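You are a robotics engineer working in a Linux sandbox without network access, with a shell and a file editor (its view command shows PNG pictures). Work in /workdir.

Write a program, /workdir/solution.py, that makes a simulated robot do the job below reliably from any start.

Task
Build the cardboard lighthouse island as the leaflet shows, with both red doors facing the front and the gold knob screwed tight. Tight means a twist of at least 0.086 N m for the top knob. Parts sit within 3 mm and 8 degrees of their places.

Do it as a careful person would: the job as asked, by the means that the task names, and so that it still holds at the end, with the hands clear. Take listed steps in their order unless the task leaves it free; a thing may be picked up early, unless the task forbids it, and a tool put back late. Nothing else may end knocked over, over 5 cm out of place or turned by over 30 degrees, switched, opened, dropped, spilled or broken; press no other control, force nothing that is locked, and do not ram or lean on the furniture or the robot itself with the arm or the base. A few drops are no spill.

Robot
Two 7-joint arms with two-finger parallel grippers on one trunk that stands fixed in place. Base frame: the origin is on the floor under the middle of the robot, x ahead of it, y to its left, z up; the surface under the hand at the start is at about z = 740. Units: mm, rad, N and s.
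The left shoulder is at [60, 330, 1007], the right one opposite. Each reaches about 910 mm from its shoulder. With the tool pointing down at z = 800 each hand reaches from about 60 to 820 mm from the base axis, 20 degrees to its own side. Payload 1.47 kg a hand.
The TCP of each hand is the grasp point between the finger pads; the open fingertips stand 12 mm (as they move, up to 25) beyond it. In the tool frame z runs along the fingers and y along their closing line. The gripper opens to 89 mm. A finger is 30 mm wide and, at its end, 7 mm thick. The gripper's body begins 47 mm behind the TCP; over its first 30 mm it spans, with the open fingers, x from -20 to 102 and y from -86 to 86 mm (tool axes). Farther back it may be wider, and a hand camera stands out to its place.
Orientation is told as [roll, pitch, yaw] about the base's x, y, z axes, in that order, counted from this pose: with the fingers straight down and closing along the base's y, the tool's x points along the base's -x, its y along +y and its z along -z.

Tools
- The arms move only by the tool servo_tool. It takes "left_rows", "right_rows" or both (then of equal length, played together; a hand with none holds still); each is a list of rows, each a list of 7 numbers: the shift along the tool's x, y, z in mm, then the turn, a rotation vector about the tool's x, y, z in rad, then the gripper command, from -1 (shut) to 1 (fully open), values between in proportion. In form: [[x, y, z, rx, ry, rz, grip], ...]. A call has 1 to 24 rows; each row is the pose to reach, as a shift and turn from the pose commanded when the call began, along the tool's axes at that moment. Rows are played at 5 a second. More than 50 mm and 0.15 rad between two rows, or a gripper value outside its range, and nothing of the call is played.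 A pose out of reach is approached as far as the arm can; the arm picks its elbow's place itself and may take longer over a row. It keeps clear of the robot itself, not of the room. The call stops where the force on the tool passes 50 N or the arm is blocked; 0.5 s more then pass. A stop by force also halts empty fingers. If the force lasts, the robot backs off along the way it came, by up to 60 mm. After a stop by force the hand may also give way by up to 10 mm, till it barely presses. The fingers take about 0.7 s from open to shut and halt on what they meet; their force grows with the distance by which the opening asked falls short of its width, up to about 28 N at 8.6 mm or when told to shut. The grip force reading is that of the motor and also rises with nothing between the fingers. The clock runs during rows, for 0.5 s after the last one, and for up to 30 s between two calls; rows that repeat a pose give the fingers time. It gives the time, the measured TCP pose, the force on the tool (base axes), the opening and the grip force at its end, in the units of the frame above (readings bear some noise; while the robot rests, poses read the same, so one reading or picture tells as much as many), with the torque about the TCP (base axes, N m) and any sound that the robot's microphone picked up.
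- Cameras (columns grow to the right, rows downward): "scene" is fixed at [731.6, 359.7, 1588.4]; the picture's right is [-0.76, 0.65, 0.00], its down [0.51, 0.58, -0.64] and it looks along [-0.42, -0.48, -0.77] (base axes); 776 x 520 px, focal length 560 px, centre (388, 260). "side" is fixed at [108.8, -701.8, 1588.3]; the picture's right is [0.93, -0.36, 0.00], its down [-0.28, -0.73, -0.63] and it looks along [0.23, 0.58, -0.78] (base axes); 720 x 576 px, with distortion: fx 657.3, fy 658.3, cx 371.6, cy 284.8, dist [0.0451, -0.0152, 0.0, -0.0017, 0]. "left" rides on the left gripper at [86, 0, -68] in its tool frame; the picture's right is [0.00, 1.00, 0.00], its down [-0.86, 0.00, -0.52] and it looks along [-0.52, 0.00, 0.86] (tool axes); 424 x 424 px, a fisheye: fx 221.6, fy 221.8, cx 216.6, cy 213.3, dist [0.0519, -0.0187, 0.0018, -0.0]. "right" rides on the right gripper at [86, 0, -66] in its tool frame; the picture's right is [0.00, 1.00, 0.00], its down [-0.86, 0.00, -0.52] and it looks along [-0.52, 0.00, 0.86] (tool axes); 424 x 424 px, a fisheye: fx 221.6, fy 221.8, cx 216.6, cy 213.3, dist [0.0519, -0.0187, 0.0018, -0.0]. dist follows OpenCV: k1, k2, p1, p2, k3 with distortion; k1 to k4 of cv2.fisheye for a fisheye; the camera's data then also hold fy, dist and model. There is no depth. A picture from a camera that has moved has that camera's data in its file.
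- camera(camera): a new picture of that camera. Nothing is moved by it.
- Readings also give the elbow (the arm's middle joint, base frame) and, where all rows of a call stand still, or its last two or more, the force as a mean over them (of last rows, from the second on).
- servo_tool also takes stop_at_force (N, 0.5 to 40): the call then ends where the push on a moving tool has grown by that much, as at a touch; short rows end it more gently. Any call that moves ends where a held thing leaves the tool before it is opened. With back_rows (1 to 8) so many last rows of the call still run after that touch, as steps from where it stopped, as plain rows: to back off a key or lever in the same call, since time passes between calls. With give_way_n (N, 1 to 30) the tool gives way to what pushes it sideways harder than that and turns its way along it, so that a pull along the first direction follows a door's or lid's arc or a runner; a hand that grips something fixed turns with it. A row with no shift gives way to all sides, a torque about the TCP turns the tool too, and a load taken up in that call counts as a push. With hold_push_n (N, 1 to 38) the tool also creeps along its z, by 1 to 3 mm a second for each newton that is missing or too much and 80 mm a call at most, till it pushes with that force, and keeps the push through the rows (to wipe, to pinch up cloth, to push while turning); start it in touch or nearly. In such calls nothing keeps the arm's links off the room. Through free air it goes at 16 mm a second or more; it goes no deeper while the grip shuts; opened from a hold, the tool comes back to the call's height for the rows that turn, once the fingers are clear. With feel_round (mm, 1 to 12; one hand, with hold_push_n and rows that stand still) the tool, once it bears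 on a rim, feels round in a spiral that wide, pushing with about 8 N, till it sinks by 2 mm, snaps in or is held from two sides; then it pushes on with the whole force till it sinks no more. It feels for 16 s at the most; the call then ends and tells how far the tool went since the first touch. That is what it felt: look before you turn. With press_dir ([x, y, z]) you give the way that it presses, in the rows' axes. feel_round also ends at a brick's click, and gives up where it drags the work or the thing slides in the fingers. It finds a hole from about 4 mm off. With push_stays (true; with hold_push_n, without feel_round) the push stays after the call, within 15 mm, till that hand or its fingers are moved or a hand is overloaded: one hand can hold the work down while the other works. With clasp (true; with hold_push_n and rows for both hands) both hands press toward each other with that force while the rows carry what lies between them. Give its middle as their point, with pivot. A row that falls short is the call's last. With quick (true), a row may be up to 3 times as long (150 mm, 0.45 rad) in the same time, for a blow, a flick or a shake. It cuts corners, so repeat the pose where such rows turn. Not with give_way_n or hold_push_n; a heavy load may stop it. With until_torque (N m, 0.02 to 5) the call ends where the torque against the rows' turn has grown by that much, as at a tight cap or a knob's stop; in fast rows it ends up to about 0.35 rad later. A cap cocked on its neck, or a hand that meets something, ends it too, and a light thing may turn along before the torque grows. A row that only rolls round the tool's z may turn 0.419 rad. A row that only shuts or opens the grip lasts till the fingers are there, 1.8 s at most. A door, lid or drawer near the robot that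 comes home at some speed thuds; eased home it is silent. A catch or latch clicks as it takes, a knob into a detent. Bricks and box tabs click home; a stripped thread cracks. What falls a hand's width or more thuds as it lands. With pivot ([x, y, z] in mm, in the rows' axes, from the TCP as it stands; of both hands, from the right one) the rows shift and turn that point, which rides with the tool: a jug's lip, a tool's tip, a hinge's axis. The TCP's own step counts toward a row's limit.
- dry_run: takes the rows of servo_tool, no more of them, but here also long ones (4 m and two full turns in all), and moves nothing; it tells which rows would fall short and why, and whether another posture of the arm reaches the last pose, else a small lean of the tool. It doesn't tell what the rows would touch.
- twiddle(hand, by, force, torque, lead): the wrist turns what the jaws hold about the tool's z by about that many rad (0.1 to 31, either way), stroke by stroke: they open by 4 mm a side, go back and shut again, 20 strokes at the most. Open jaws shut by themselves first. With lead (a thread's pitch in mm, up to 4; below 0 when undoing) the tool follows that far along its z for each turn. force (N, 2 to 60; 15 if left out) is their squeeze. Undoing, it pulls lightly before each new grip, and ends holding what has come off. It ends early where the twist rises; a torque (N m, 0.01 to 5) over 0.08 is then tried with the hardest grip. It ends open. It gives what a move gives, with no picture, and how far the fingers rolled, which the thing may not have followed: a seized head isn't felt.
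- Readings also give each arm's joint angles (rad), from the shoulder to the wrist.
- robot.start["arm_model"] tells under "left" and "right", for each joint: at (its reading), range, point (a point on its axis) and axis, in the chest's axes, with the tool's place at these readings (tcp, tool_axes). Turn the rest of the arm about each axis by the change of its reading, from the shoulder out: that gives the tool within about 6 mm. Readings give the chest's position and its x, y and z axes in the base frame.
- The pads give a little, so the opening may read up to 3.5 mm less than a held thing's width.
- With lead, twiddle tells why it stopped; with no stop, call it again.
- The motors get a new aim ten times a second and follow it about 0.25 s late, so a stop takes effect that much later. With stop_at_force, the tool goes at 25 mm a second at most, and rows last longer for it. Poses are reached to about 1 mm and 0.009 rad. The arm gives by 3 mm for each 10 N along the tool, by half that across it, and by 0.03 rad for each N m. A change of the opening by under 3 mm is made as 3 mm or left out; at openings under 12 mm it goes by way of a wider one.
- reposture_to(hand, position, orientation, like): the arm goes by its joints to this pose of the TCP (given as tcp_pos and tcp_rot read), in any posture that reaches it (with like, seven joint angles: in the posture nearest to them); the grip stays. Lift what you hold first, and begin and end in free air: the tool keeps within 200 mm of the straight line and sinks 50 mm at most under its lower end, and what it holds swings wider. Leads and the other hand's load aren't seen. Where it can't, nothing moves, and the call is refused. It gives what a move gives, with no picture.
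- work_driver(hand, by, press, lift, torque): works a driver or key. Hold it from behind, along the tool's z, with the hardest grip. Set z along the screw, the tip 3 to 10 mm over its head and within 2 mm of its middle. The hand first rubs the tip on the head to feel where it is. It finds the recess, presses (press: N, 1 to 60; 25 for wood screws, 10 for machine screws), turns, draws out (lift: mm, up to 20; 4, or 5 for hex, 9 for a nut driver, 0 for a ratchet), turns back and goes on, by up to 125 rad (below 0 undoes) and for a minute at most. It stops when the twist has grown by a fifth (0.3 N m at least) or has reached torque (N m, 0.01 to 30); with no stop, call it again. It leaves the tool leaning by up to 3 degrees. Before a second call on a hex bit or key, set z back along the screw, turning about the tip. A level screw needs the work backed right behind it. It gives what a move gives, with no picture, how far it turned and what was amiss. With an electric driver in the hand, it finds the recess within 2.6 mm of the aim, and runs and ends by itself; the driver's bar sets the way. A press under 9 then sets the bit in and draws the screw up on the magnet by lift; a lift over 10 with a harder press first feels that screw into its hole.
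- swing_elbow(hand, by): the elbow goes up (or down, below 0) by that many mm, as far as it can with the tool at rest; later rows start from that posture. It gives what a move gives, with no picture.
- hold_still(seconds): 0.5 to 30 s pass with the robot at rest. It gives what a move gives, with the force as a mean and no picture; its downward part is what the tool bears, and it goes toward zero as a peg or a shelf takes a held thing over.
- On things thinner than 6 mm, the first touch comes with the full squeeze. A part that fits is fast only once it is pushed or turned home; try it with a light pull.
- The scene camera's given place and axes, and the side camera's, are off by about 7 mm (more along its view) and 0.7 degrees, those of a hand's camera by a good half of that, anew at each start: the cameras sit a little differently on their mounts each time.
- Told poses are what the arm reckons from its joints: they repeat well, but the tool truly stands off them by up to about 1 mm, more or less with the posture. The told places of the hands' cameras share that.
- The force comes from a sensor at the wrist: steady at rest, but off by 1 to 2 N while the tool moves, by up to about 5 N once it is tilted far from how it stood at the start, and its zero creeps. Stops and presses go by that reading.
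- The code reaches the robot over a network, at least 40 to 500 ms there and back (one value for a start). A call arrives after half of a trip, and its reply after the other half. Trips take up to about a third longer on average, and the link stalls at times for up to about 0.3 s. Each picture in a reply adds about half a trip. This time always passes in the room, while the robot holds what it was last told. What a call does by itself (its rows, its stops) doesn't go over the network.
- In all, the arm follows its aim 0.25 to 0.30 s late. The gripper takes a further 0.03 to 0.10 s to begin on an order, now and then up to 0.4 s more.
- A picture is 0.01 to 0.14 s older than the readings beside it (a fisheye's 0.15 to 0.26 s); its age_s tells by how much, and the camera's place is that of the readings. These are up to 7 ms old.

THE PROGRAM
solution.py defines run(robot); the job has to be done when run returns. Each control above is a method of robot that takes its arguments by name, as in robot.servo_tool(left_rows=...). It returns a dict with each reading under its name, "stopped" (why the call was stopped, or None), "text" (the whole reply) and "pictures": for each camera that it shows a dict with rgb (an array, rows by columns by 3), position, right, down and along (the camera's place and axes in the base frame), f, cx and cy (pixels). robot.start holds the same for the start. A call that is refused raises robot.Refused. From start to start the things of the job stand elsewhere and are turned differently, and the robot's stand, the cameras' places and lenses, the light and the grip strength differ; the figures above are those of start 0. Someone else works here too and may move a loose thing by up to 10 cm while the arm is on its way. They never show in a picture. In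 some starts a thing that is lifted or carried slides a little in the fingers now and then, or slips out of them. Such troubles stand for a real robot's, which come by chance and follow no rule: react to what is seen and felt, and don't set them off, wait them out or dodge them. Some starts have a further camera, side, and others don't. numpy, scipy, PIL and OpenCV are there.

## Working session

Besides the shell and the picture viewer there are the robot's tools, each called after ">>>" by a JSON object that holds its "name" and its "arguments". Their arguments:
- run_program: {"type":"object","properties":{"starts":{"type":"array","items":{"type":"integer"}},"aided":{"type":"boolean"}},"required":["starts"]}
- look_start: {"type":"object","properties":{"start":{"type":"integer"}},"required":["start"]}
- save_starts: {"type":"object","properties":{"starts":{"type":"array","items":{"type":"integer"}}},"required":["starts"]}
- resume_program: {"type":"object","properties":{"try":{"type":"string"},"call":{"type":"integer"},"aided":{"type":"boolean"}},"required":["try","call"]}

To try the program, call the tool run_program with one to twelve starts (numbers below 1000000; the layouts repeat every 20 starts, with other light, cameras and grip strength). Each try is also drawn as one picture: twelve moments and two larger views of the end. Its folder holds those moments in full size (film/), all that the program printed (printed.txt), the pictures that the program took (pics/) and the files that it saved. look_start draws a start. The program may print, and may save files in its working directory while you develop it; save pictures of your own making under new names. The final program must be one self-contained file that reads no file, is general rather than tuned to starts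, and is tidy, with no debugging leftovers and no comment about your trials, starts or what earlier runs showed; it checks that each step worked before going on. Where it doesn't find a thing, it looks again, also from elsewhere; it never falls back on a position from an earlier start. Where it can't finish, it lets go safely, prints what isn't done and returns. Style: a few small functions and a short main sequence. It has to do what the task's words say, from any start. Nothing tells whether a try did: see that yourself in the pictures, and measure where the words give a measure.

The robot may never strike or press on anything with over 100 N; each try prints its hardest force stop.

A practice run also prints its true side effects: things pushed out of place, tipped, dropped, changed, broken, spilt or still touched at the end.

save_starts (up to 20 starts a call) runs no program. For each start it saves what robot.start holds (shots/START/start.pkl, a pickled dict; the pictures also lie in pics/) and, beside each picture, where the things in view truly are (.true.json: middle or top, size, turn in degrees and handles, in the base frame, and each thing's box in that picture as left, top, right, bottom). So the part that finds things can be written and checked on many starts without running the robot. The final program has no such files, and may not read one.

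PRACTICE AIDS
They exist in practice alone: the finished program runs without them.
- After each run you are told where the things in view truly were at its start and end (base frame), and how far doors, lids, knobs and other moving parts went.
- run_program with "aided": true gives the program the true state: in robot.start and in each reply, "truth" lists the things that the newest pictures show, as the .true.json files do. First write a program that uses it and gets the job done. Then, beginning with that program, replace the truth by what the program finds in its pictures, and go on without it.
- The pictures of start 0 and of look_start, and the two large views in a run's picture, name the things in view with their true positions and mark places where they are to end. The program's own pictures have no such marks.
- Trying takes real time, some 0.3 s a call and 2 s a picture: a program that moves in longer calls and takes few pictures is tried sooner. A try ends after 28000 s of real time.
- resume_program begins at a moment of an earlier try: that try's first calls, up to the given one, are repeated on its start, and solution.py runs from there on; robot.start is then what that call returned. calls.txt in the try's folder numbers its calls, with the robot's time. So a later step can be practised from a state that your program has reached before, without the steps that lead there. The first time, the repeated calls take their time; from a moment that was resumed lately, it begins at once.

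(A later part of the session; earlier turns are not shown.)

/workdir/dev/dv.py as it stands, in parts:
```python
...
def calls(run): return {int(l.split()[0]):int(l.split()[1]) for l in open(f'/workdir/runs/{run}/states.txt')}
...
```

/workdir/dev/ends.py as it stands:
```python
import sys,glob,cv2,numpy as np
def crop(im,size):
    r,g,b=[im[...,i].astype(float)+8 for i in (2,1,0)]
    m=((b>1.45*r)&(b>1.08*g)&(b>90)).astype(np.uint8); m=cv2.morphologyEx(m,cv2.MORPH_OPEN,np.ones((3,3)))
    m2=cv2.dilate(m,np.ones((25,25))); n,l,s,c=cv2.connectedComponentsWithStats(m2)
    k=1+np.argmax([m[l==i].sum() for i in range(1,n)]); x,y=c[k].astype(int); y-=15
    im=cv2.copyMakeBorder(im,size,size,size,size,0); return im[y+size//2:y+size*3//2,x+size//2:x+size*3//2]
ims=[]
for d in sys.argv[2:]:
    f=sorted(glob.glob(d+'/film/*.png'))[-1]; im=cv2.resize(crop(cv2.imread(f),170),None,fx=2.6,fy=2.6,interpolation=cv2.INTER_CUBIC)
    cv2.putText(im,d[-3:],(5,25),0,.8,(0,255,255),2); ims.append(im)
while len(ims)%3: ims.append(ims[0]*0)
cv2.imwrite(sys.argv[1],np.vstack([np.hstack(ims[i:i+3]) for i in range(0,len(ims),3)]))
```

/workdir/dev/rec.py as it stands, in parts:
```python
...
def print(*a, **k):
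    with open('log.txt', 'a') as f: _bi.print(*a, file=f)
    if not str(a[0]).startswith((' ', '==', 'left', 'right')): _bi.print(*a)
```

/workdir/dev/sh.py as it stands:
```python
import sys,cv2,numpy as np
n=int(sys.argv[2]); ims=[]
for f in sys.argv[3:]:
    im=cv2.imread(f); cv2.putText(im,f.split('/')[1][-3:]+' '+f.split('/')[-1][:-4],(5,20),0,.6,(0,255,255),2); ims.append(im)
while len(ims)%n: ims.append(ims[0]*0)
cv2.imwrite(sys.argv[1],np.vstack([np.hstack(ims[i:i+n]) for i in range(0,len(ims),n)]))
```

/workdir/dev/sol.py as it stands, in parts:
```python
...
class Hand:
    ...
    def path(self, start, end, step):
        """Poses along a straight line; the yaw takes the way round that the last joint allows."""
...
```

>>> {"name": "run_program", "arguments": {"starts": [330,331,332,333,334,335,336,337,338,339]}}

```text
start 330: the program ran to its end; ended at 1403 s after 610 calls; force stops 0; side effects: none; picture: runs/051_start330/film.png
truly, at the start (base frame, mm): tower foot middle [344.0, 215.0, 759.0], turned 40.0 degrees; large white drum middle [366.0, 88.0, 757.0], turned 79.0 degrees; large red drum middle [232.0, -287.0, 757.0], turned -110.0 degrees; middle white drum middle [439.0, -295.0, 757.0], turned -90.0 degrees; middle red drum middle [271.0, 117.0, 757.0], turned 0.0 degrees; small white drum middle [252.0, 36.0, 757.0], turned 151.0 degrees; small red drum middle [255.0, -381.0, 757.0], turned -63.0 degrees; gallery disc middle [249.0, 210.0, 755.0], turned -116.0 degrees; lantern drum middle [288.0, -443.0, 759.0], turned 166.0 degrees; tower roof middle [440.0, 85.0, 757.0], turned -90.0 degrees; cottage middle [367.0, -299.0, 761.0], turned -23.0 degrees; cottage roof middle [424.0, -459.0, 757.0], turned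 101.0 degrees; chimney pot middle [539.0, 148.0, 757.0], turned 104.0 degrees; chimney pot middle [264.0, -225.0, 757.0], turned -24.0 degrees; fir tree middle [477.0, -290.0, 767.0], turned -59.0 degrees; fir tree middle [587.0, -381.0, 777.0], turned -93.0 degrees
truly, at the end (base frame, mm): tower foot middle [446.0, -43.0, 791.0], turned -91.0 degrees; large white drum middle [447.0, -43.0, 809.0], turned 51.0 degrees; large red drum middle [447.0, -43.0, 825.0], turned -95.0 degrees; middle white drum middle [447.0, -43.0, 841.0], turned -5.0 degrees; middle red drum middle [447.0, -43.0, 857.0], turned -49.0 degrees; small white drum middle [446.0, -43.0, 873.0], turned -174.0 degrees; small red drum middle [446.0, -43.0, 889.0], turned -14.0 degrees; gallery disc middle [446.0, -43.0, 903.0], turned -124.0 degrees; lantern drum middle [446.0, -43.0, 919.0], turned -111.0 degrees; tower roof middle [446.0, -43.0, 937.0], turned 120.0 degrees; cottage middle [468.0, -141.0, 793.0], turned -91.0 degrees; cottage roof middle [468.0, -141.0, 813.0], turned 89.0 degrees; chimney pot middle [468.0, -157.0, 829.0], turned 27.0 degrees; chimney pot middle [468.0, -127.0, 829.0], turned -173.0 degrees; fir tree middle [390.0, -87.0, 797.0], turned -135.0 degrees; fir tree middle [410.0, -141.0, 797.0], turned -94.0 degrees
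Trouble with the large white drum: the large white drum is no longer where it was.
Trouble with the tower roof: the tower roof slipped out.
Trouble with the gold knob: the gold knob slipped out.
Trouble with the fir tree: the fir tree is no longer where it was.
The lighthouse island is built.

start 331: the program ran to its end; ended at 1205 s after 524 calls; force stops 0; side effects: none; picture: runs/051_start331/film.png
truly, at the start (base frame, mm): tower foot middle [418.0, 287.0, 759.0], turned -99.0 degrees; large white drum middle [490.0, 335.0, 757.0], turned -90.0 degrees; large red drum middle [279.0, -180.0, 757.0], turned -57.0 degrees; middle white drum middle [490.0, -145.0, 757.0], turned -90.0 degrees; middle red drum middle [315.0, 225.0, 757.0], turned 90.0 degrees; small white drum middle [422.0, 367.0, 757.0], turned -13.0 degrees; small red drum middle [380.0, -221.0, 757.0], turned -138.0 degrees; gallery disc middle [328.0, 347.0, 755.0], turned 135.0 degrees; lantern drum middle [409.0, -328.0, 755.0], turned 32.0 degrees; tower roof middle [551.0, 226.0, 757.0], turned 77.0 degrees; cottage middle [405.0, -150.0, 761.0], turned -110.0 degrees; cottage roof middle [290.0, -323.0, 755.0], turned -105.0 degrees; chimney pot middle [593.0, 141.0, 757.0], turned -81.0 degrees; chimney pot middle [350.0, -52.0, 757.0], turned -86.0 degrees; fir tree middle [584.0, -34.0, 765.0], turned 14.0 degrees; fir tree middle [529.0, -371.0, 756.0], turned -5.0 degrees
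truly, at the end (base frame, mm): tower foot middle [496.0, 109.0, 791.0], turned -89.0 degrees; large white drum middle [496.0, 109.0, 809.0], turned -114.0 degrees; large red drum middle [496.0, 108.0, 825.0], turned -23.0 degrees; middle white drum middle [497.0, 108.0, 841.0], turned -26.0 degrees; middle red drum middle [497.0, 109.0, 857.0], turned 88.0 degrees; small white drum middle [497.0, 109.0, 873.0], turned -54.0 degrees; small red drum middle [497.0, 109.0, 889.0], turned -173.0 degrees; gallery disc middle [496.0, 108.0, 903.0], turned 103.0 degrees; lantern drum middle [496.0, 108.0, 919.0], turned -166.0 degrees; tower roof middle [496.0, 109.0, 937.0], turned 75.0 degrees; cottage middle [518.0, 11.0, 793.0], turned -91.0 degrees; cottage roof middle [518.0, 11.0, 813.0], turned -90.0 degrees; chimney pot middle [518.0, -5.0, 829.0], turned -129.0 degrees; chimney pot middle [518.0, 26.0, 829.0], turned 11.0 degrees; fir tree middle [440.0, 65.0, 797.0], turned 15.0 degrees; fir tree middle [460.0, 11.0, 797.0], turned 104.0 degrees
The lighthouse island is built.

start 332: the program ran to its end; ended at 1205 s after 506 calls; force stops 0; side effects: none; picture: runs/051_start332/film.png
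truly, at the start (base frame, mm): tower foot middle [547.0, 51.0, 759.0], turned -94.0 degrees; large white drum middle [540.0, 135.0, 757.0], turned -90.0 degrees; large red drum middle [383.0, -317.0, 757.0], turned -14.0 degrees; middle white drum middle [565.0, -326.0, 757.0], turned -4.0 degrees; middle red drum middle [368.0, 70.0, 757.0], turned -148.0 degrees; small white drum middle [632.0, 115.0, 757.0], turned -38.0 degrees; small red drum middle [485.0, -522.0, 754.0], turned 78.0 degrees; gallery disc middle [364.0, 169.0, 755.0], turned 7.0 degrees; lantern drum middle [324.0, -411.0, 759.0], turned -156.0 degrees; tower roof middle [470.0, 141.0, 757.0], turned -60.0 degrees; cottage middle [482.0, -335.0, 761.0], turned 67.0 degrees; cottage roof middle [482.0, -440.0, 757.0], turned -178.0 degrees; chimney pot middle [599.0, 187.0, 757.0], turned -7.0 degrees; chimney pot middle [352.0, -232.0, 757.0], turned 54.0 degrees; fir tree middle [555.0, -376.0, 765.0], turned -57.0 degrees; fir tree middle [367.0, -497.0, 777.0], turned -163.0 degrees
truly, at the end (base frame, mm): tower foot middle [549.0, -89.0, 791.0], turned -90.0 degrees; large white drum middle [549.0, -89.0, 809.0], turned -108.0 degrees; large red drum middle [549.0, -90.0, 825.0], turned 56.0 degrees; middle white drum middle [549.0, -89.0, 841.0], turned 138.0 degrees; middle red drum middle [549.0, -90.0, 857.0], turned -156.0 degrees; small white drum middle [549.0, -90.0, 873.0], turned -91.0 degrees; small red drum middle [549.0, -90.0, 889.0], turned -165.0 degrees; gallery disc middle [549.0, -90.0, 903.0], turned -13.0 degrees; lantern drum middle [549.0, -90.0, 919.0], turned -116.0 degrees; tower roof middle [549.0, -90.0, 937.0], turned -81.0 degrees; cottage middle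 [570.0, -188.0, 793.0], turned -91.0 degrees; cottage roof middle [570.0, -188.0, 813.0], turned 89.0 degrees; chimney pot middle [570.0, -203.0, 829.0], turned -32.0 degrees; chimney pot middle [570.0, -173.0, 829.0], turned 101.0 degrees; fir tree middle [492.0, -134.0, 797.0], turned 84.0 degrees; fir tree middle [512.0, -188.0, 797.0], turned -117.0 degrees
Trouble with the cottage: the cottage is no longer where it was.
The lighthouse island is built.

start 333: the program ran to its end; ended at 1259 s after 532 calls; force stops 0; side effects: none; picture: runs/051_start333/film.png
truly, at the start (base frame, mm): tower foot middle [408.0, 98.0, 759.0], turned 77.0 degrees; large white drum middle [490.0, 185.0, 757.0], turned -90.0 degrees; large red drum middle [278.0, -295.0, 757.0], turned -77.0 degrees; middle white drum middle [490.0, -295.0, 757.0], turned -90.0 degrees; middle red drum middle [363.0, 239.0, 757.0], turned 98.0 degrees; small white drum middle [405.0, 185.0, 757.0], turned -90.0 degrees; small red drum middle [405.0, -359.0, 757.0], turned 47.0 degrees; gallery disc middle [297.0, 150.0, 755.0], turned -4.0 degrees; lantern drum middle [292.0, -439.0, 759.0], turned -179.0 degrees; tower roof middle [513.0, 74.0, 757.0], turned 75.0 degrees; cottage middle [429.0, -277.0, 761.0], turned -67.0 degrees; cottage roof middle [385.0, -474.0, 755.0], turned 50.0 degrees; chimney pot middle [532.0, 236.0, 757.0], turned -117.0 degrees; chimney pot middle [298.0, -197.0, 757.0], turned -42.0 degrees; fir tree middle [604.0, -221.0, 765.0], turned -138.0 degrees; fir tree middle [478.0, -421.0, 777.0], turned 178.0 degrees
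truly, at the end (base frame, mm): tower foot middle [497.0, -40.0, 791.0], turned -89.0 degrees; large white drum middle [497.0, -39.0, 809.0], turned -137.0 degrees; large red drum middle [497.0, -39.0, 825.0], turned 11.0 degrees; middle white drum middle [497.0, -39.0, 841.0], turned -27.0 degrees; middle red drum middle [497.0, -39.0, 857.0], turned 65.0 degrees; small white drum middle [497.0, -39.0, 873.0], turned -123.0 degrees; small red drum middle [498.0, -39.0, 889.0], turned 81.0 degrees; gallery disc middle [498.0, -40.0, 903.0], turned -7.0 degrees; lantern drum middle [498.0, -39.0, 919.0], turned -120.0 degrees; tower roof middle [498.0, -39.0, 937.0], turned 58.0 degrees; cottage middle [519.0, -138.0, 793.0], turned -90.0 degrees; cottage roof middle [519.0, -137.0, 813.0], turned -90.0 degrees; chimney pot middle [519.0, -153.0, 829.0], turned 164.0 degrees; chimney pot middle [519.0, -122.0, 829.0], turned -163.0 degrees; fir tree middle [442.0, -83.0, 797.0], turned 69.0 degrees; fir tree middle [461.0, -137.0, 797.0], turned -159.0 degrees
Trouble with the buoy: the buoy is no longer where it was.
The lighthouse island is built.

start 334: the program ran to its end; ended at 1360 s after 558 calls; force stops 0; side effects: none; picture: runs/051_start334/film.png
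truly, at the start (base frame, mm): tower foot middle [505.0, 140.0, 759.0], turned -20.0 degrees; large white drum middle [622.0, 114.0, 757.0], turned 87.0 degrees; large red drum middle [374.0, -232.0, 757.0], turned -99.0 degrees; middle white drum middle [607.0, -231.0, 757.0], turned 43.0 degrees; middle red drum middle [420.0, 135.0, 757.0], turned -90.0 degrees; small white drum middle [400.0, 69.0, 757.0], turned 50.0 degrees; small red drum middle [582.0, -419.0, 756.0], turned -13.0 degrees; gallery disc middle [413.0, 209.0, 755.0], turned -173.0 degrees; lantern drum middle [546.0, -340.0, 759.0], turned -6.0 degrees; tower roof middle [519.0, 272.0, 757.0], turned -162.0 degrees; cottage middle [467.0, -278.0, 761.0], turned 161.0 degrees; cottage roof middle [508.0, -406.0, 757.0], turned -7.0 degrees; chimney pot middle [567.0, 179.0, 757.0], turned 48.0 degrees; chimney pot middle [420.0, -145.0, 757.0], turned -90.0 degrees; fir tree middle [675.0, -250.0, 783.0], turned -90.0 degrees; fir tree middle [626.0, -352.0, 777.0], turned 106.0 degrees
truly, at the end (base frame, mm): tower foot middle [596.0, 11.0, 791.0], turned -89.0 degrees; large white drum middle [596.0, 11.0, 809.0], turned 137.0 degrees; large red drum middle [596.0, 11.0, 825.0], turned -36.0 degrees; middle white drum middle [596.0, 11.0, 841.0], turned 120.0 degrees; middle red drum middle [595.0, 11.0, 857.0], turned -102.0 degrees; small white drum middle [595.0, 11.0, 873.0], turned 64.0 degrees; small red drum middle [596.0, 11.0, 889.0], turned 105.0 degrees; gallery disc middle [596.0, 11.0, 903.0], turned 174.0 degrees; lantern drum middle [595.0, 11.0, 919.0], turned 32.0 degrees; tower roof middle [596.0, 11.0, 937.0], turned -179.0 degrees; cottage middle [619.0, -86.0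, 793.0], turned -89.0 degrees; cottage roof middle [620.0, -87.0, 813.0], turned -89.0 degrees; chimney pot middle [620.0, -102.0, 829.0], turned 24.0 degrees; chimney pot middle [619.0, -72.0, 829.0], turned 111.0 degrees; fir tree middle [541.0, -34.0, 797.0], turned -139.0 degrees; fir tree middle [561.0, -87.0, 797.0], turned -129.0 degrees
Trouble with the cottage roof: the cottage roof slipped out.
Trouble with the fir tree: the fir tree is no longer where it was.
Trouble with the fir tree: the fir tree lies wrongly in the fingers.
The lighthouse island is built.

start 335: the program ran to its end; ended at 1117 s after 501 calls; force stops 0; side effects: none; picture: runs/051_start335/film.png
truly, at the start (base frame, mm): tower foot middle [505.0, 190.0, 759.0], turned -20.0 degrees; large white drum middle [606.0, 307.0, 757.0], turned 110.0 degrees; large red drum middle [432.0, -173.0, 757.0], turned -173.0 degrees; middle white drum middle [590.0, -195.0, 757.0], turned -90.0 degrees; middle red drum middle [395.0, 164.0, 757.0], turned -87.0 degrees; small white drum middle [478.0, 323.0, 757.0], turned -175.0 degrees; small red drum middle [492.0, -371.0, 755.0], turned 80.0 degrees; gallery disc middle [420.0, 285.0, 755.0], turned -90.0 degrees; lantern drum middle [393.0, -262.0, 759.0], turned 7.0 degrees; tower roof middle [602.0, 201.0, 757.0], turned 175.0 degrees; cottage middle [505.0, -200.0, 761.0], turned -110.0 degrees; cottage roof middle [606.0, -272.0, 757.0], turned -128.0 degrees; chimney pot middle [693.0, 124.0, 757.0], turned 148.0 degrees; chimney pot middle [381.0, -97.0, 757.0], turned -124.0 degrees; fir tree middle [657.0, -153.0, 766.0], turned 62.0 degrees; fir tree middle [498.0, -265.0, 777.0], turned 13.0 degrees
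truly, at the end (base frame, mm): tower foot middle [598.0, 60.0, 791.0], turned -91.0 degrees; large white drum middle [598.0, 60.0, 809.0], turned 89.0 degrees; large red drum middle [598.0, 60.0, 825.0], turned -148.0 degrees; middle white drum middle [598.0, 60.0, 841.0], turned -2.0 degrees; middle red drum middle [598.0, 60.0, 857.0], turned -86.0 degrees; small white drum middle [598.0, 60.0, 873.0], turned 166.0 degrees; small red drum middle [598.0, 60.0, 889.0], turned -119.0 degrees; gallery disc middle [598.0, 60.0, 903.0], turned -110.0 degrees; lantern drum middle [598.0, 60.0, 919.0], turned 28.0 degrees; tower roof middle [598.0, 60.0, 937.0], turned 158.0 degrees; cottage middle [619.0, -39.0, 793.0], turned -90.0 degrees; cottage roof middle [619.0, -38.0, 813.0], turned 90.0 degrees; chimney pot middle [619.0, -24.0, 829.0], turned -142.0 degrees; chimney pot middle [619.0, -54.0, 829.0], turned 89.0 degrees; fir tree middle [541.0, 16.0, 797.0], turned -14.0 degrees; fir tree middle [561.0, -38.0, 797.0], turned 22.0 degrees
The lighthouse island is built.

start 336: the program ran to its end; ended at 1180 s after 519 calls; force stops 0; side effects: none; picture: runs/051_start336/film.png
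truly, at the start (base frame, mm): tower foot middle [505.0, 140.0, 759.0], turned -20.0 degrees; large white drum middle [701.0, 287.0, 757.0], turned 3.0 degrees; large red drum middle [382.0, -94.0, 757.0], turned 15.0 degrees; middle white drum middle [566.0, -226.0, 757.0], turned 176.0 degrees; middle red drum middle [410.0, 171.0, 757.0], turned -4.0 degrees; small white drum middle [497.0, 218.0, 757.0], turned 161.0 degrees; small red drum middle [426.0, -365.0, 757.0], turned 41.0 degrees; gallery disc middle [420.0, 235.0, 755.0], turned -90.0 degrees; lantern drum middle [557.0, -428.0, 755.0], turned 28.0 degrees; tower roof middle [398.0, 93.0, 757.0], turned -133.0 degrees; cottage middle [482.0, -221.0, 761.0], turned 0.0 degrees; cottage roof middle [748.0, -320.0, 757.0], turned 171.0 degrees; chimney pot middle [644.0, 221.0, 757.0], turned -132.0 degrees; chimney pot middle [411.0, -169.0, 757.0], turned -31.0 degrees; fir tree middle [638.0, -219.0, 777.0], turned 103.0 degrees; fir tree middle [732.0, -377.0, 777.0], turned 80.0 degrees
truly, at the end (base frame, mm): tower foot middle [595.0, 11.0, 791.0], turned -89.0 degrees; large white drum middle [596.0, 12.0, 809.0], turned -22.0 degrees; large red drum middle [596.0, 11.0, 825.0], turned 4.0 degrees; middle white drum middle [595.0, 12.0, 841.0], turned -29.0 degrees; middle red drum middle [595.0, 12.0, 857.0], turned 47.0 degrees; small white drum middle [596.0, 11.0, 873.0], turned 131.0 degrees; small red drum middle [596.0, 12.0, 889.0], turned 126.0 degrees; gallery disc middle [596.0, 12.0, 903.0], turned -105.0 degrees; lantern drum middle [596.0, 12.0, 919.0], turned 151.0 degrees; tower roof middle [596.0, 12.0, 937.0], turned -165.0 degrees; cottage middle [619.0, -86.0, 793.0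], turned -90.0 degrees; cottage roof middle [619.0, -86.0, 813.0], turned -90.0 degrees; chimney pot middle [619.0, -101.0, 829.0], turned -169.0 degrees; chimney pot middle [618.0, -71.0, 829.0], turned -2.0 degrees; fir tree middle [540.0, -32.0, 797.0], turned -37.0 degrees; fir tree middle [561.0, -86.0, 797.0], turned 99.0 degrees
Trouble with the sail: the sail slipped out.
The lighthouse island is built.

start 337: the program ran to its end; ended at 1578 s after 560 calls; force stops 0; side effects: none; picture: runs/051_start337/film.png
truly, at the start (base frame, mm): tower foot middle [440.0, 210.0, 759.0], turned 171.0 degrees; large white drum middle [462.0, 333.0, 757.0], turned 104.0 degrees; large red drum middle [327.0, -222.0, 757.0], turned -164.0 degrees; middle white drum middle [546.0, -170.0, 757.0], turned -99.0 degrees; middle red drum middle [561.0, 176.0, 757.0], turned -26.0 degrees; small white drum middle [621.0, 311.0, 757.0], turned 71.0 degrees; small red drum middle [455.0, -295.0, 757.0], turned -90.0 degrees; gallery disc middle [357.0, 292.0, 755.0], turned 55.0 degrees; lantern drum middle [541.0, -348.0, 759.0], turned 176.0 degrees; tower roof middle [625.0, 174.0, 757.0], turned -2.0 degrees; cottage middle [458.0, -215.0, 761.0], turned -81.0 degrees; cottage roof middle [440.0, -371.0, 755.0], turned -4.0 degrees; chimney pot middle [631.0, 90.0, 757.0], turned 89.0 degrees; chimney pot middle [369.0, -160.0, 757.0], turned 75.0 degrees; fir tree middle [625.0, -200.0, 783.0], turned -90.0 degrees; fir tree middle [689.0, -298.0, 777.0], turned 50.0 degrees
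truly, at the end (base frame, mm): tower foot middle [547.0, 59.0, 791.0], turned -90.0 degrees; large white drum middle [548.0, 59.0, 809.0], turned 72.0 degrees; large red drum middle [547.0, 59.0, 825.0], turned 151.0 degrees; middle white drum middle [547.0, 59.0, 841.0], turned -106.0 degrees; middle red drum middle [548.0, 60.0, 857.0], turned -86.0 degrees; small white drum middle [548.0, 59.0, 873.0], turned 46.0 degrees; small red drum middle [547.0, 59.0, 889.0], turned -133.0 degrees; gallery disc middle [548.0, 59.0, 903.0], turned 28.0 degrees; lantern drum middle [548.0, 59.0, 919.0], turned -129.0 degrees; tower roof middle [548.0, 59.0, 937.0], turned -76.0 degrees; cottage middle [571.0, -39.0, 793.0], turned -90.0 degrees; cottage roof middle [571.0, -39.0, 813.0], turned -90.0 degrees; chimney pot middle [570.0, -23.0, 829.0], turned 99.0 degrees; chimney pot middle [570.0, -54.0, 829.0], turned 113.0 degrees; fir tree middle [492.0, 14.0, 797.0], turned 169.0 degrees; fir tree middle [512.0, -39.0, 797.0], turned 68.0 degrees
Trouble with the chimney pot: the chimney pot had to be drawn into the open.
Trouble with the chimney pot: the chimney pot had to be drawn into the open.
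The lighthouse island is built.

start 338: the program ran to its end; ended at 1106 s after 479 calls; force stops 0; side effects: none; picture: runs/051_start338/film.png
truly, at the start (base frame, mm): tower foot middle [505.0, 90.0, 759.0], turned -20.0 degrees; large white drum middle [611.0, 211.0, 757.0], turned -55.0 degrees; large red drum middle [376.0, -268.0, 757.0], turned -153.0 degrees; middle white drum middle [590.0, -295.0, 757.0], turned -90.0 degrees; middle red drum middle [420.0, 85.0, 757.0], turned -90.0 degrees; small white drum middle [505.0, 185.0, 757.0], turned -90.0 degrees; small red drum middle [679.0, -477.0, 753.0], turned -167.0 degrees; gallery disc middle [398.0, 182.0, 755.0], turned -164.0 degrees; lantern drum middle [452.0, -462.0, 759.0], turned -166.0 degrees; tower roof middle [606.0, 69.0, 757.0], turned 42.0 degrees; cottage middle [489.0, -318.0, 761.0], turned -53.0 degrees; cottage roof middle [576.0, -414.0, 757.0], turned 62.0 degrees; chimney pot middle [670.0, 148.0, 757.0], turned 123.0 degrees; chimney pot middle [445.0, -187.0, 757.0], turned -117.0 degrees; fir tree middle [675.0, -300.0, 783.0], turned -90.0 degrees; fir tree middle [751.0, -469.0, 768.0], turned 95.0 degrees
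truly, at the end (base frame, mm): tower foot middle [599.0, -41.0, 791.0], turned -90.0 degrees; large white drum middle [599.0, -40.0, 809.0], turned -90.0 degrees; large red drum middle [598.0, -41.0, 825.0], turned -153.0 degrees; middle white drum middle [599.0, -41.0, 841.0], turned -14.0 degrees; middle red drum middle [599.0, -41.0, 857.0], turned -153.0 degrees; small white drum middle [598.0, -41.0, 873.0], turned -105.0 degrees; gallery disc middle [599.0, -41.0, 903.0], turned 163.0 degrees; lantern drum middle [598.0, -41.0, 919.0], turned -121.0 degrees; tower roof middle [599.0, -41.0, 937.0], turned 57.0 degrees; cottage middle [619.0, -139.0, 793.0], turned -91.0 degrees; cottage roof middle [619.0, -139.0, 813.0], turned -91.0 degrees; chimney pot middle [619.0, -155.0, 829.0], turned 77.0 degrees; chimney pot middle [620.0, -125.0, 829.0], turned 174.0 degrees; fir tree middle [542.0, -84.0, 797.0], turned -146.0 degrees; fir tree middle [562.0, -139.0, 797.0], turned 134.0 degrees; boat hull middle [509.0, -180.0, 777.0], turned 90.0 degrees
The lighthouse island is built.

start 339: the program ran to its end; ended at 1082 s after 464 calls; force stops 0; side effects: none; picture: runs/051_start339/film.png
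truly, at the start (base frame, mm): tower foot middle [455.0, 190.0, 759.0], turned -20.0 degrees; large white drum middle [603.0, 334.0, 757.0], turned 64.0 degrees; large red drum middle [392.0, -243.0, 757.0], turned -52.0 degrees; middle white drum middle [540.0, -195.0, 757.0], turned -90.0 degrees; middle red drum middle [358.0, 147.0, 757.0], turned -14.0 degrees; small white drum middle [619.0, 258.0, 757.0], turned 91.0 degrees; small red drum middle [681.0, -290.0, 757.0], turned -14.0 degrees; gallery disc middle [347.0, 250.0, 755.0], turned 16.0 degrees; lantern drum middle [495.0, -373.0, 756.0], turned -44.0 degrees; tower roof middle [540.0, 185.0, 757.0], turned -90.0 degrees; cottage middle [470.0, -181.0, 761.0], turned 26.0 degrees; cottage roof middle [366.0, -344.0, 757.0], turned 117.0 degrees; chimney pot middle [465.0, 331.0, 757.0], turned 7.0 degrees; chimney pot middle [389.0, -72.0, 757.0], turned -138.0 degrees; fir tree middle [625.0, -200.0, 783.0], turned -90.0 degrees; fir tree middle [476.0, -314.0, 777.0], turned -15.0 degrees
truly, at the end (base frame, mm): tower foot middle [546.0, 60.0, 791.0], turned -89.0 degrees; large white drum middle [546.0, 59.0, 809.0], turned 60.0 degrees; large red drum middle [546.0, 59.0, 825.0], turned 10.0 degrees; middle white drum middle [547.0, 60.0, 841.0], turned -29.0 degrees; middle red drum middle [547.0, 60.0, 857.0], turned 16.0 degrees; small white drum middle [546.0, 60.0, 873.0], turned 73.0 degrees; small red drum middle [547.0, 60.0, 889.0], turned 15.0 degrees; gallery disc middle [546.0, 60.0, 903.0], turned 7.0 degrees; lantern drum middle [546.0, 60.0, 919.0], turned 90.0 degrees; tower roof middle [546.0, 60.0, 937.0], turned -74.0 degrees; cottage middle [570.0, -38.0, 793.0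], turned -89.0 degrees; cottage roof middle [569.0, -39.0, 813.0], turned 90.0 degrees; chimney pot middle [570.0, -53.0, 829.0], turned -51.0 degrees; chimney pot middle [569.0, -23.0, 829.0], turned 84.0 degrees; fir tree middle [490.0, 15.0, 797.0], turned -174.0 degrees; fir tree middle [511.0, -39.0, 797.0], turned -8.0 degrees
The lighthouse island is built.
```

```bash
cd /workdir/dev; cmp ../solution.py ../runs/051_start330/solution.py && echo same; python3 ends.py /tmp/x.png ../runs/051_start33[0-5]; python3 ends.py /tmp/y.png ../runs/051_start33[6-9]
```

```text
same
```

View /tmp/x.png

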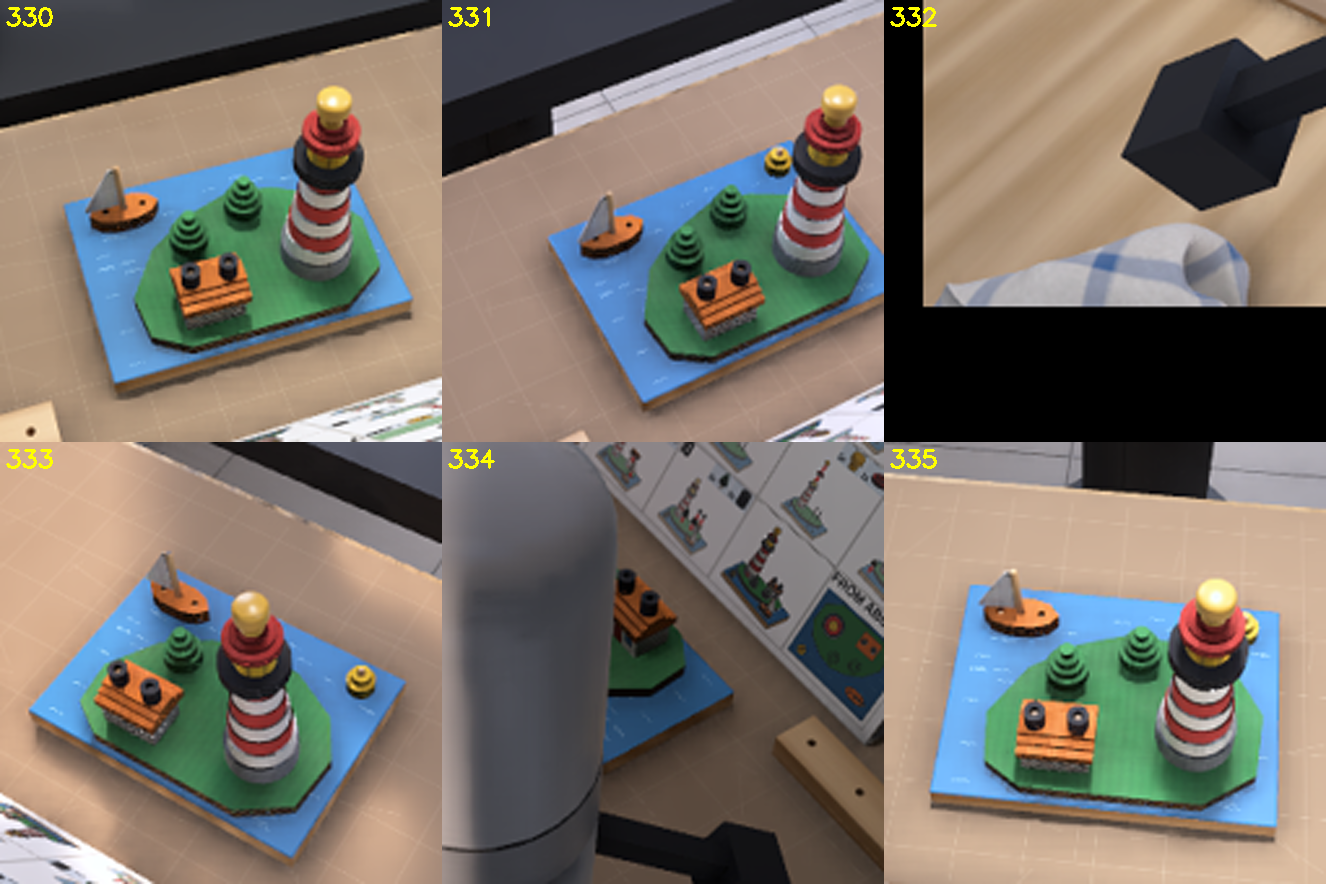

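View /tmp/y.png

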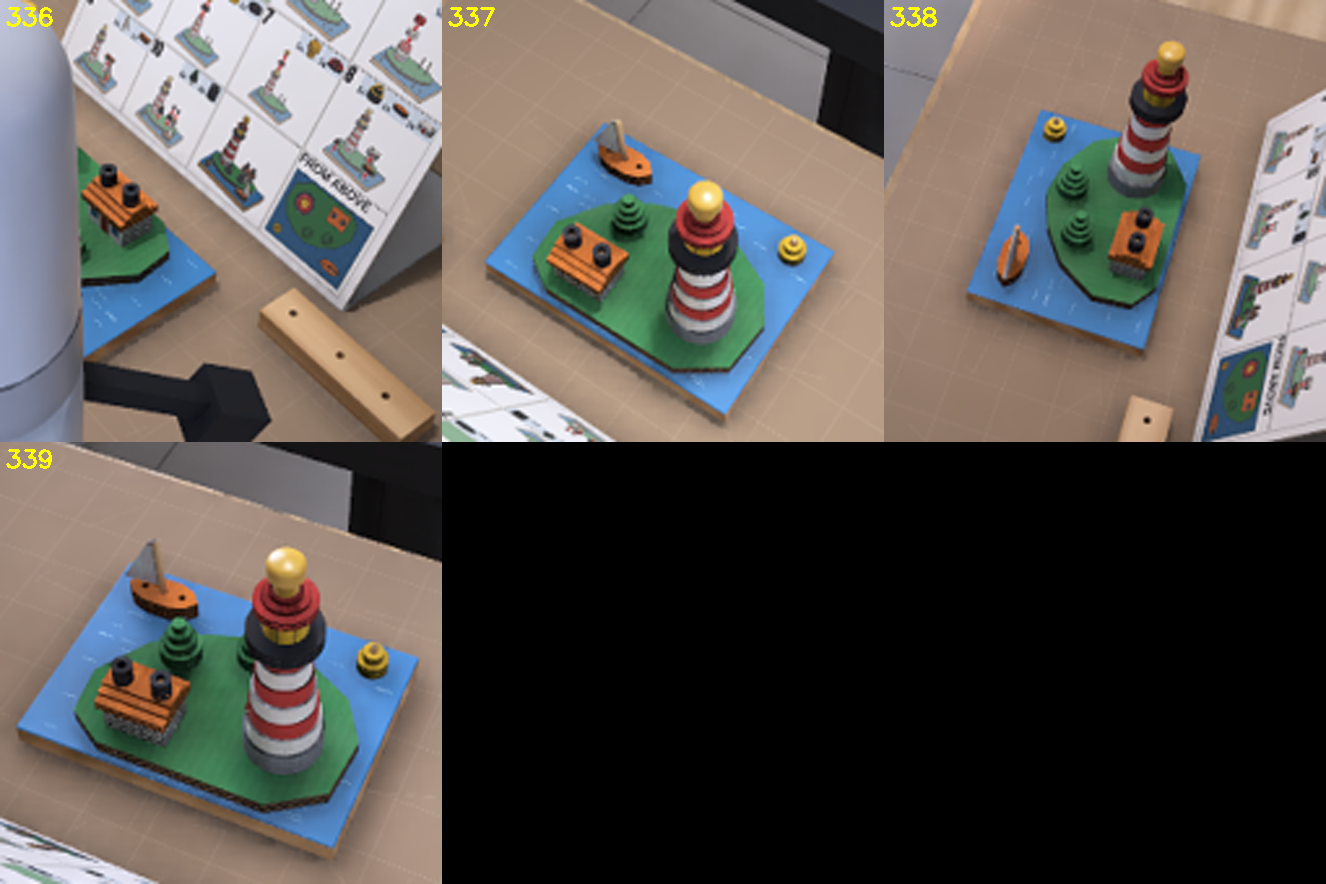

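```bash
cd /workdir/dev; python3 sh.py /tmp/z.png 4 $(for s in 330 332 334; do ls ../runs/051_start$s/pics/*.png | sort -V | tail -6 | sed -n '1p;3p;4p;6p'; done); python3 sh.py /tmp/w.png 4 $(for s in 336 338; do ls ../runs/051_start$s/pics/*.png | sort -V | tail -6 | sed -n '1p;3p;4p;6p'; done)
```

```text
(no output)
```

View /tmp/z.png

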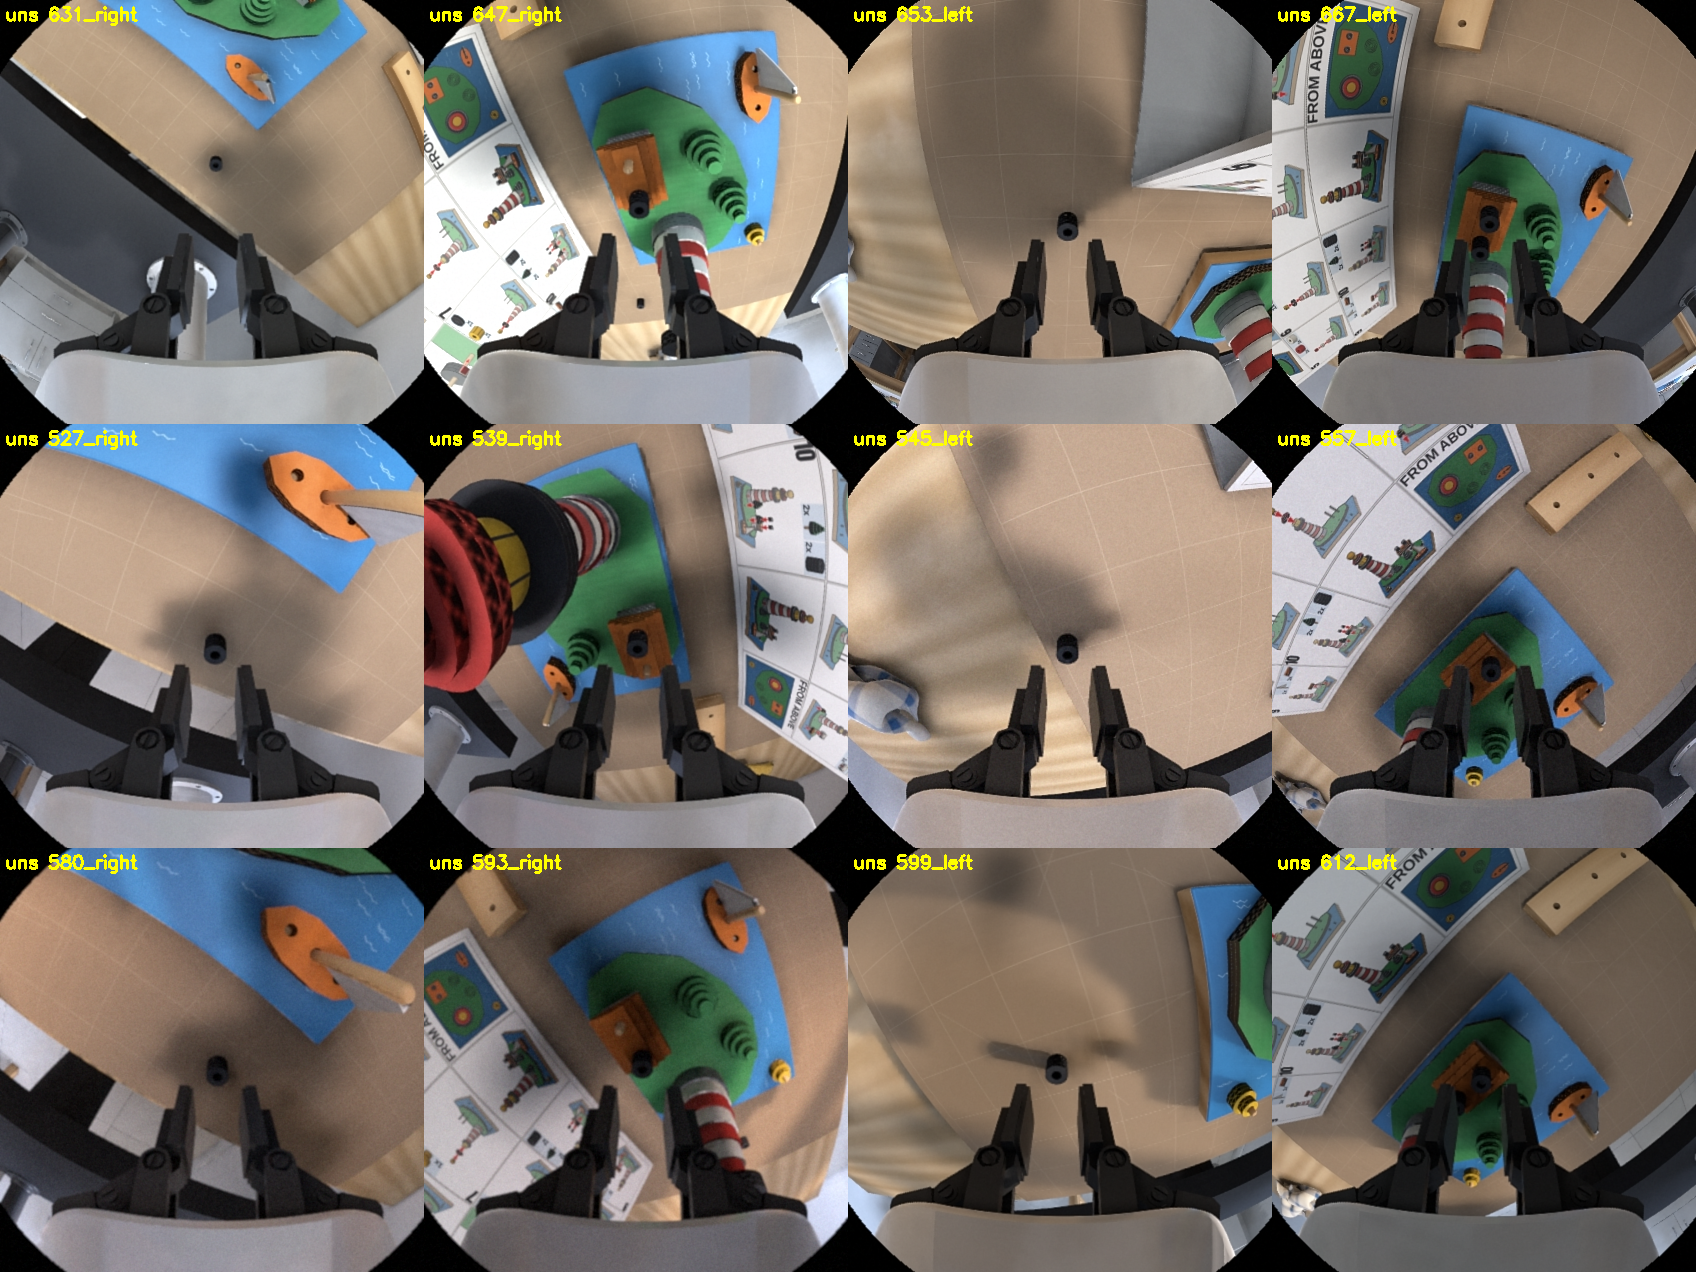

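View /tmp/w.png

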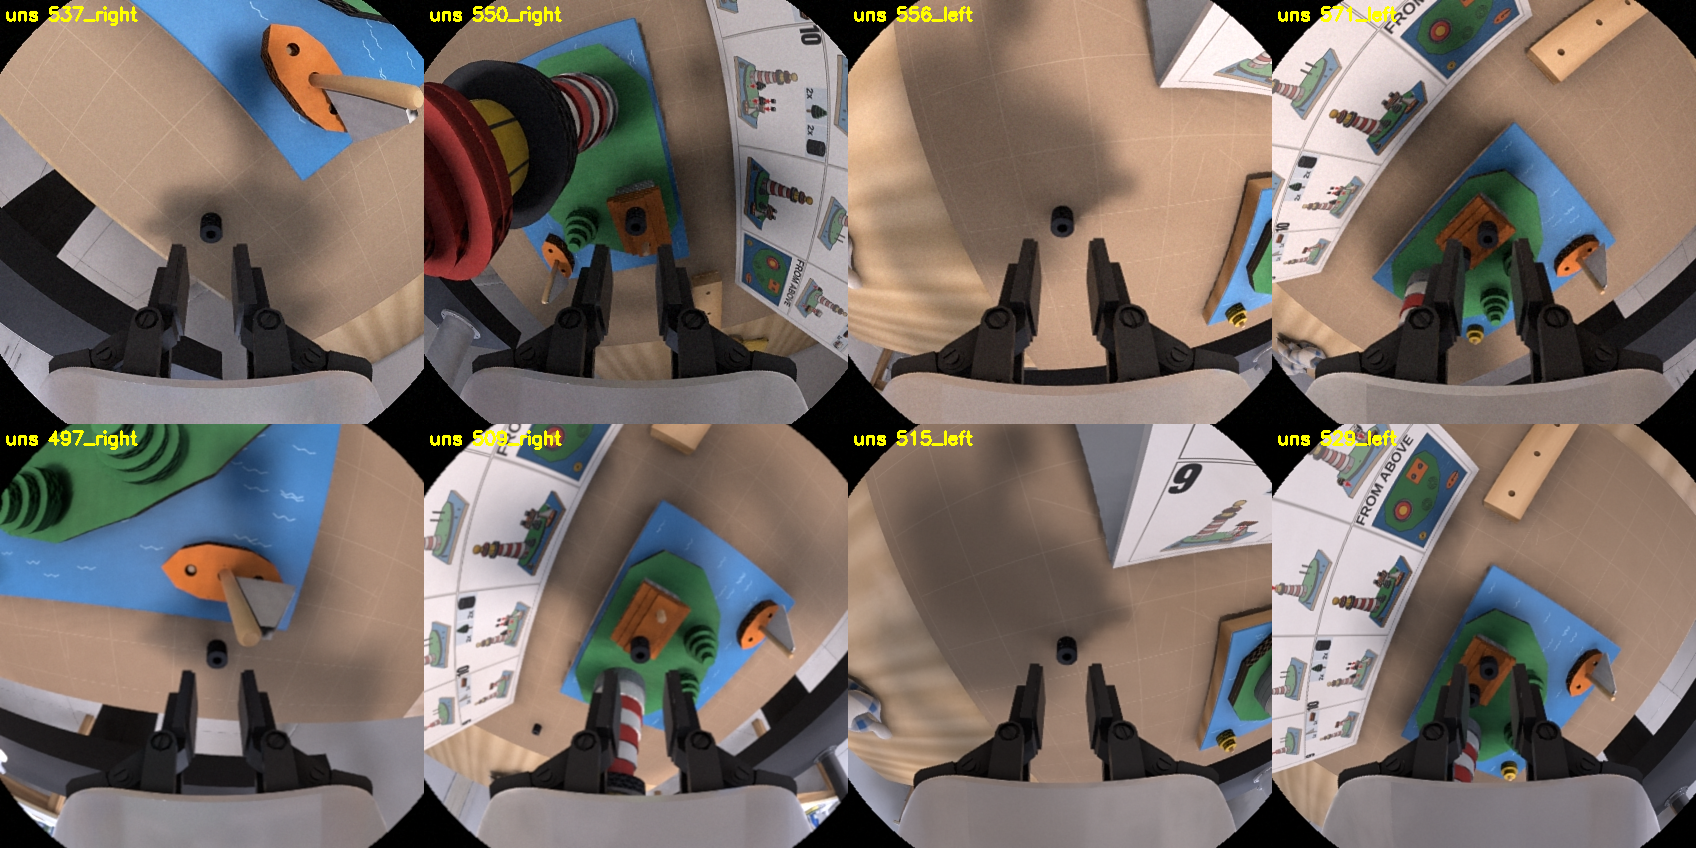

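```bash
cd /workdir; python3 - <<'E'
import cv2,glob,numpy as np,os
rows=[]
for s in 332,334,336:
    d=f'runs/051_start{s}'; calls=[l.split()[-1] for l in open(d+'/calls.txt')]
    last=max(i for i,c in enumerate(calls) if c=='twiddle'); after=calls[last:].count('camera')
    pics=sorted(glob.glob(d+'/pics/*.png'),key=lambda f:int(os.path.basename(f).split('_')[0]))
    ims=[cv2.resize(cv2.imread(pics[-after]),(340,340))]+[cv2.resize(cv2.imread(f),(544,340)) for f in sorted(glob.glob(d+'/film/*.png'))[-3:]]
    cv2.putText(ims[0],str(s),(5,25),0,.8,(0,255,255),2); rows.append(np.hstack(ims)); print(s,calls.count('twiddle'))
cv2.imwrite('/tmp/k.png',np.vstack(rows))
E
```

```text
332 4
334 4
336 4
```

View /tmp/k.png

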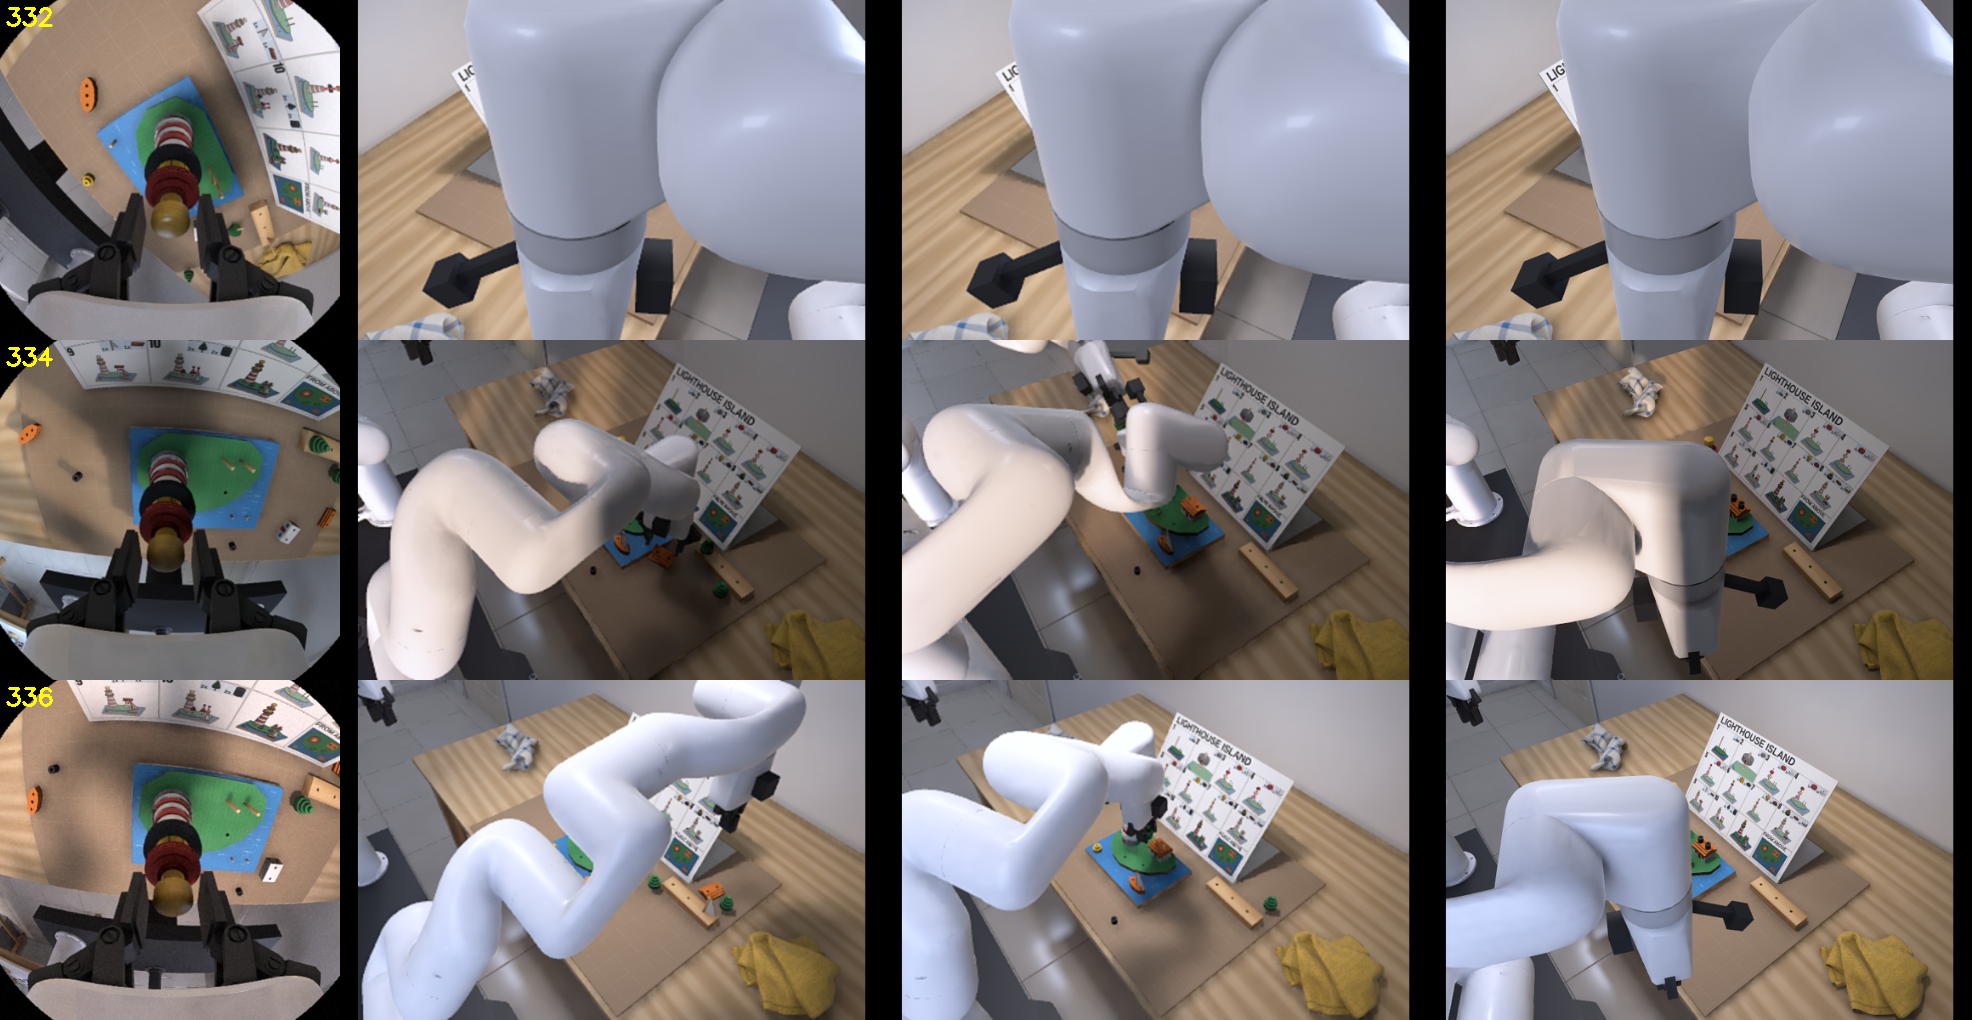

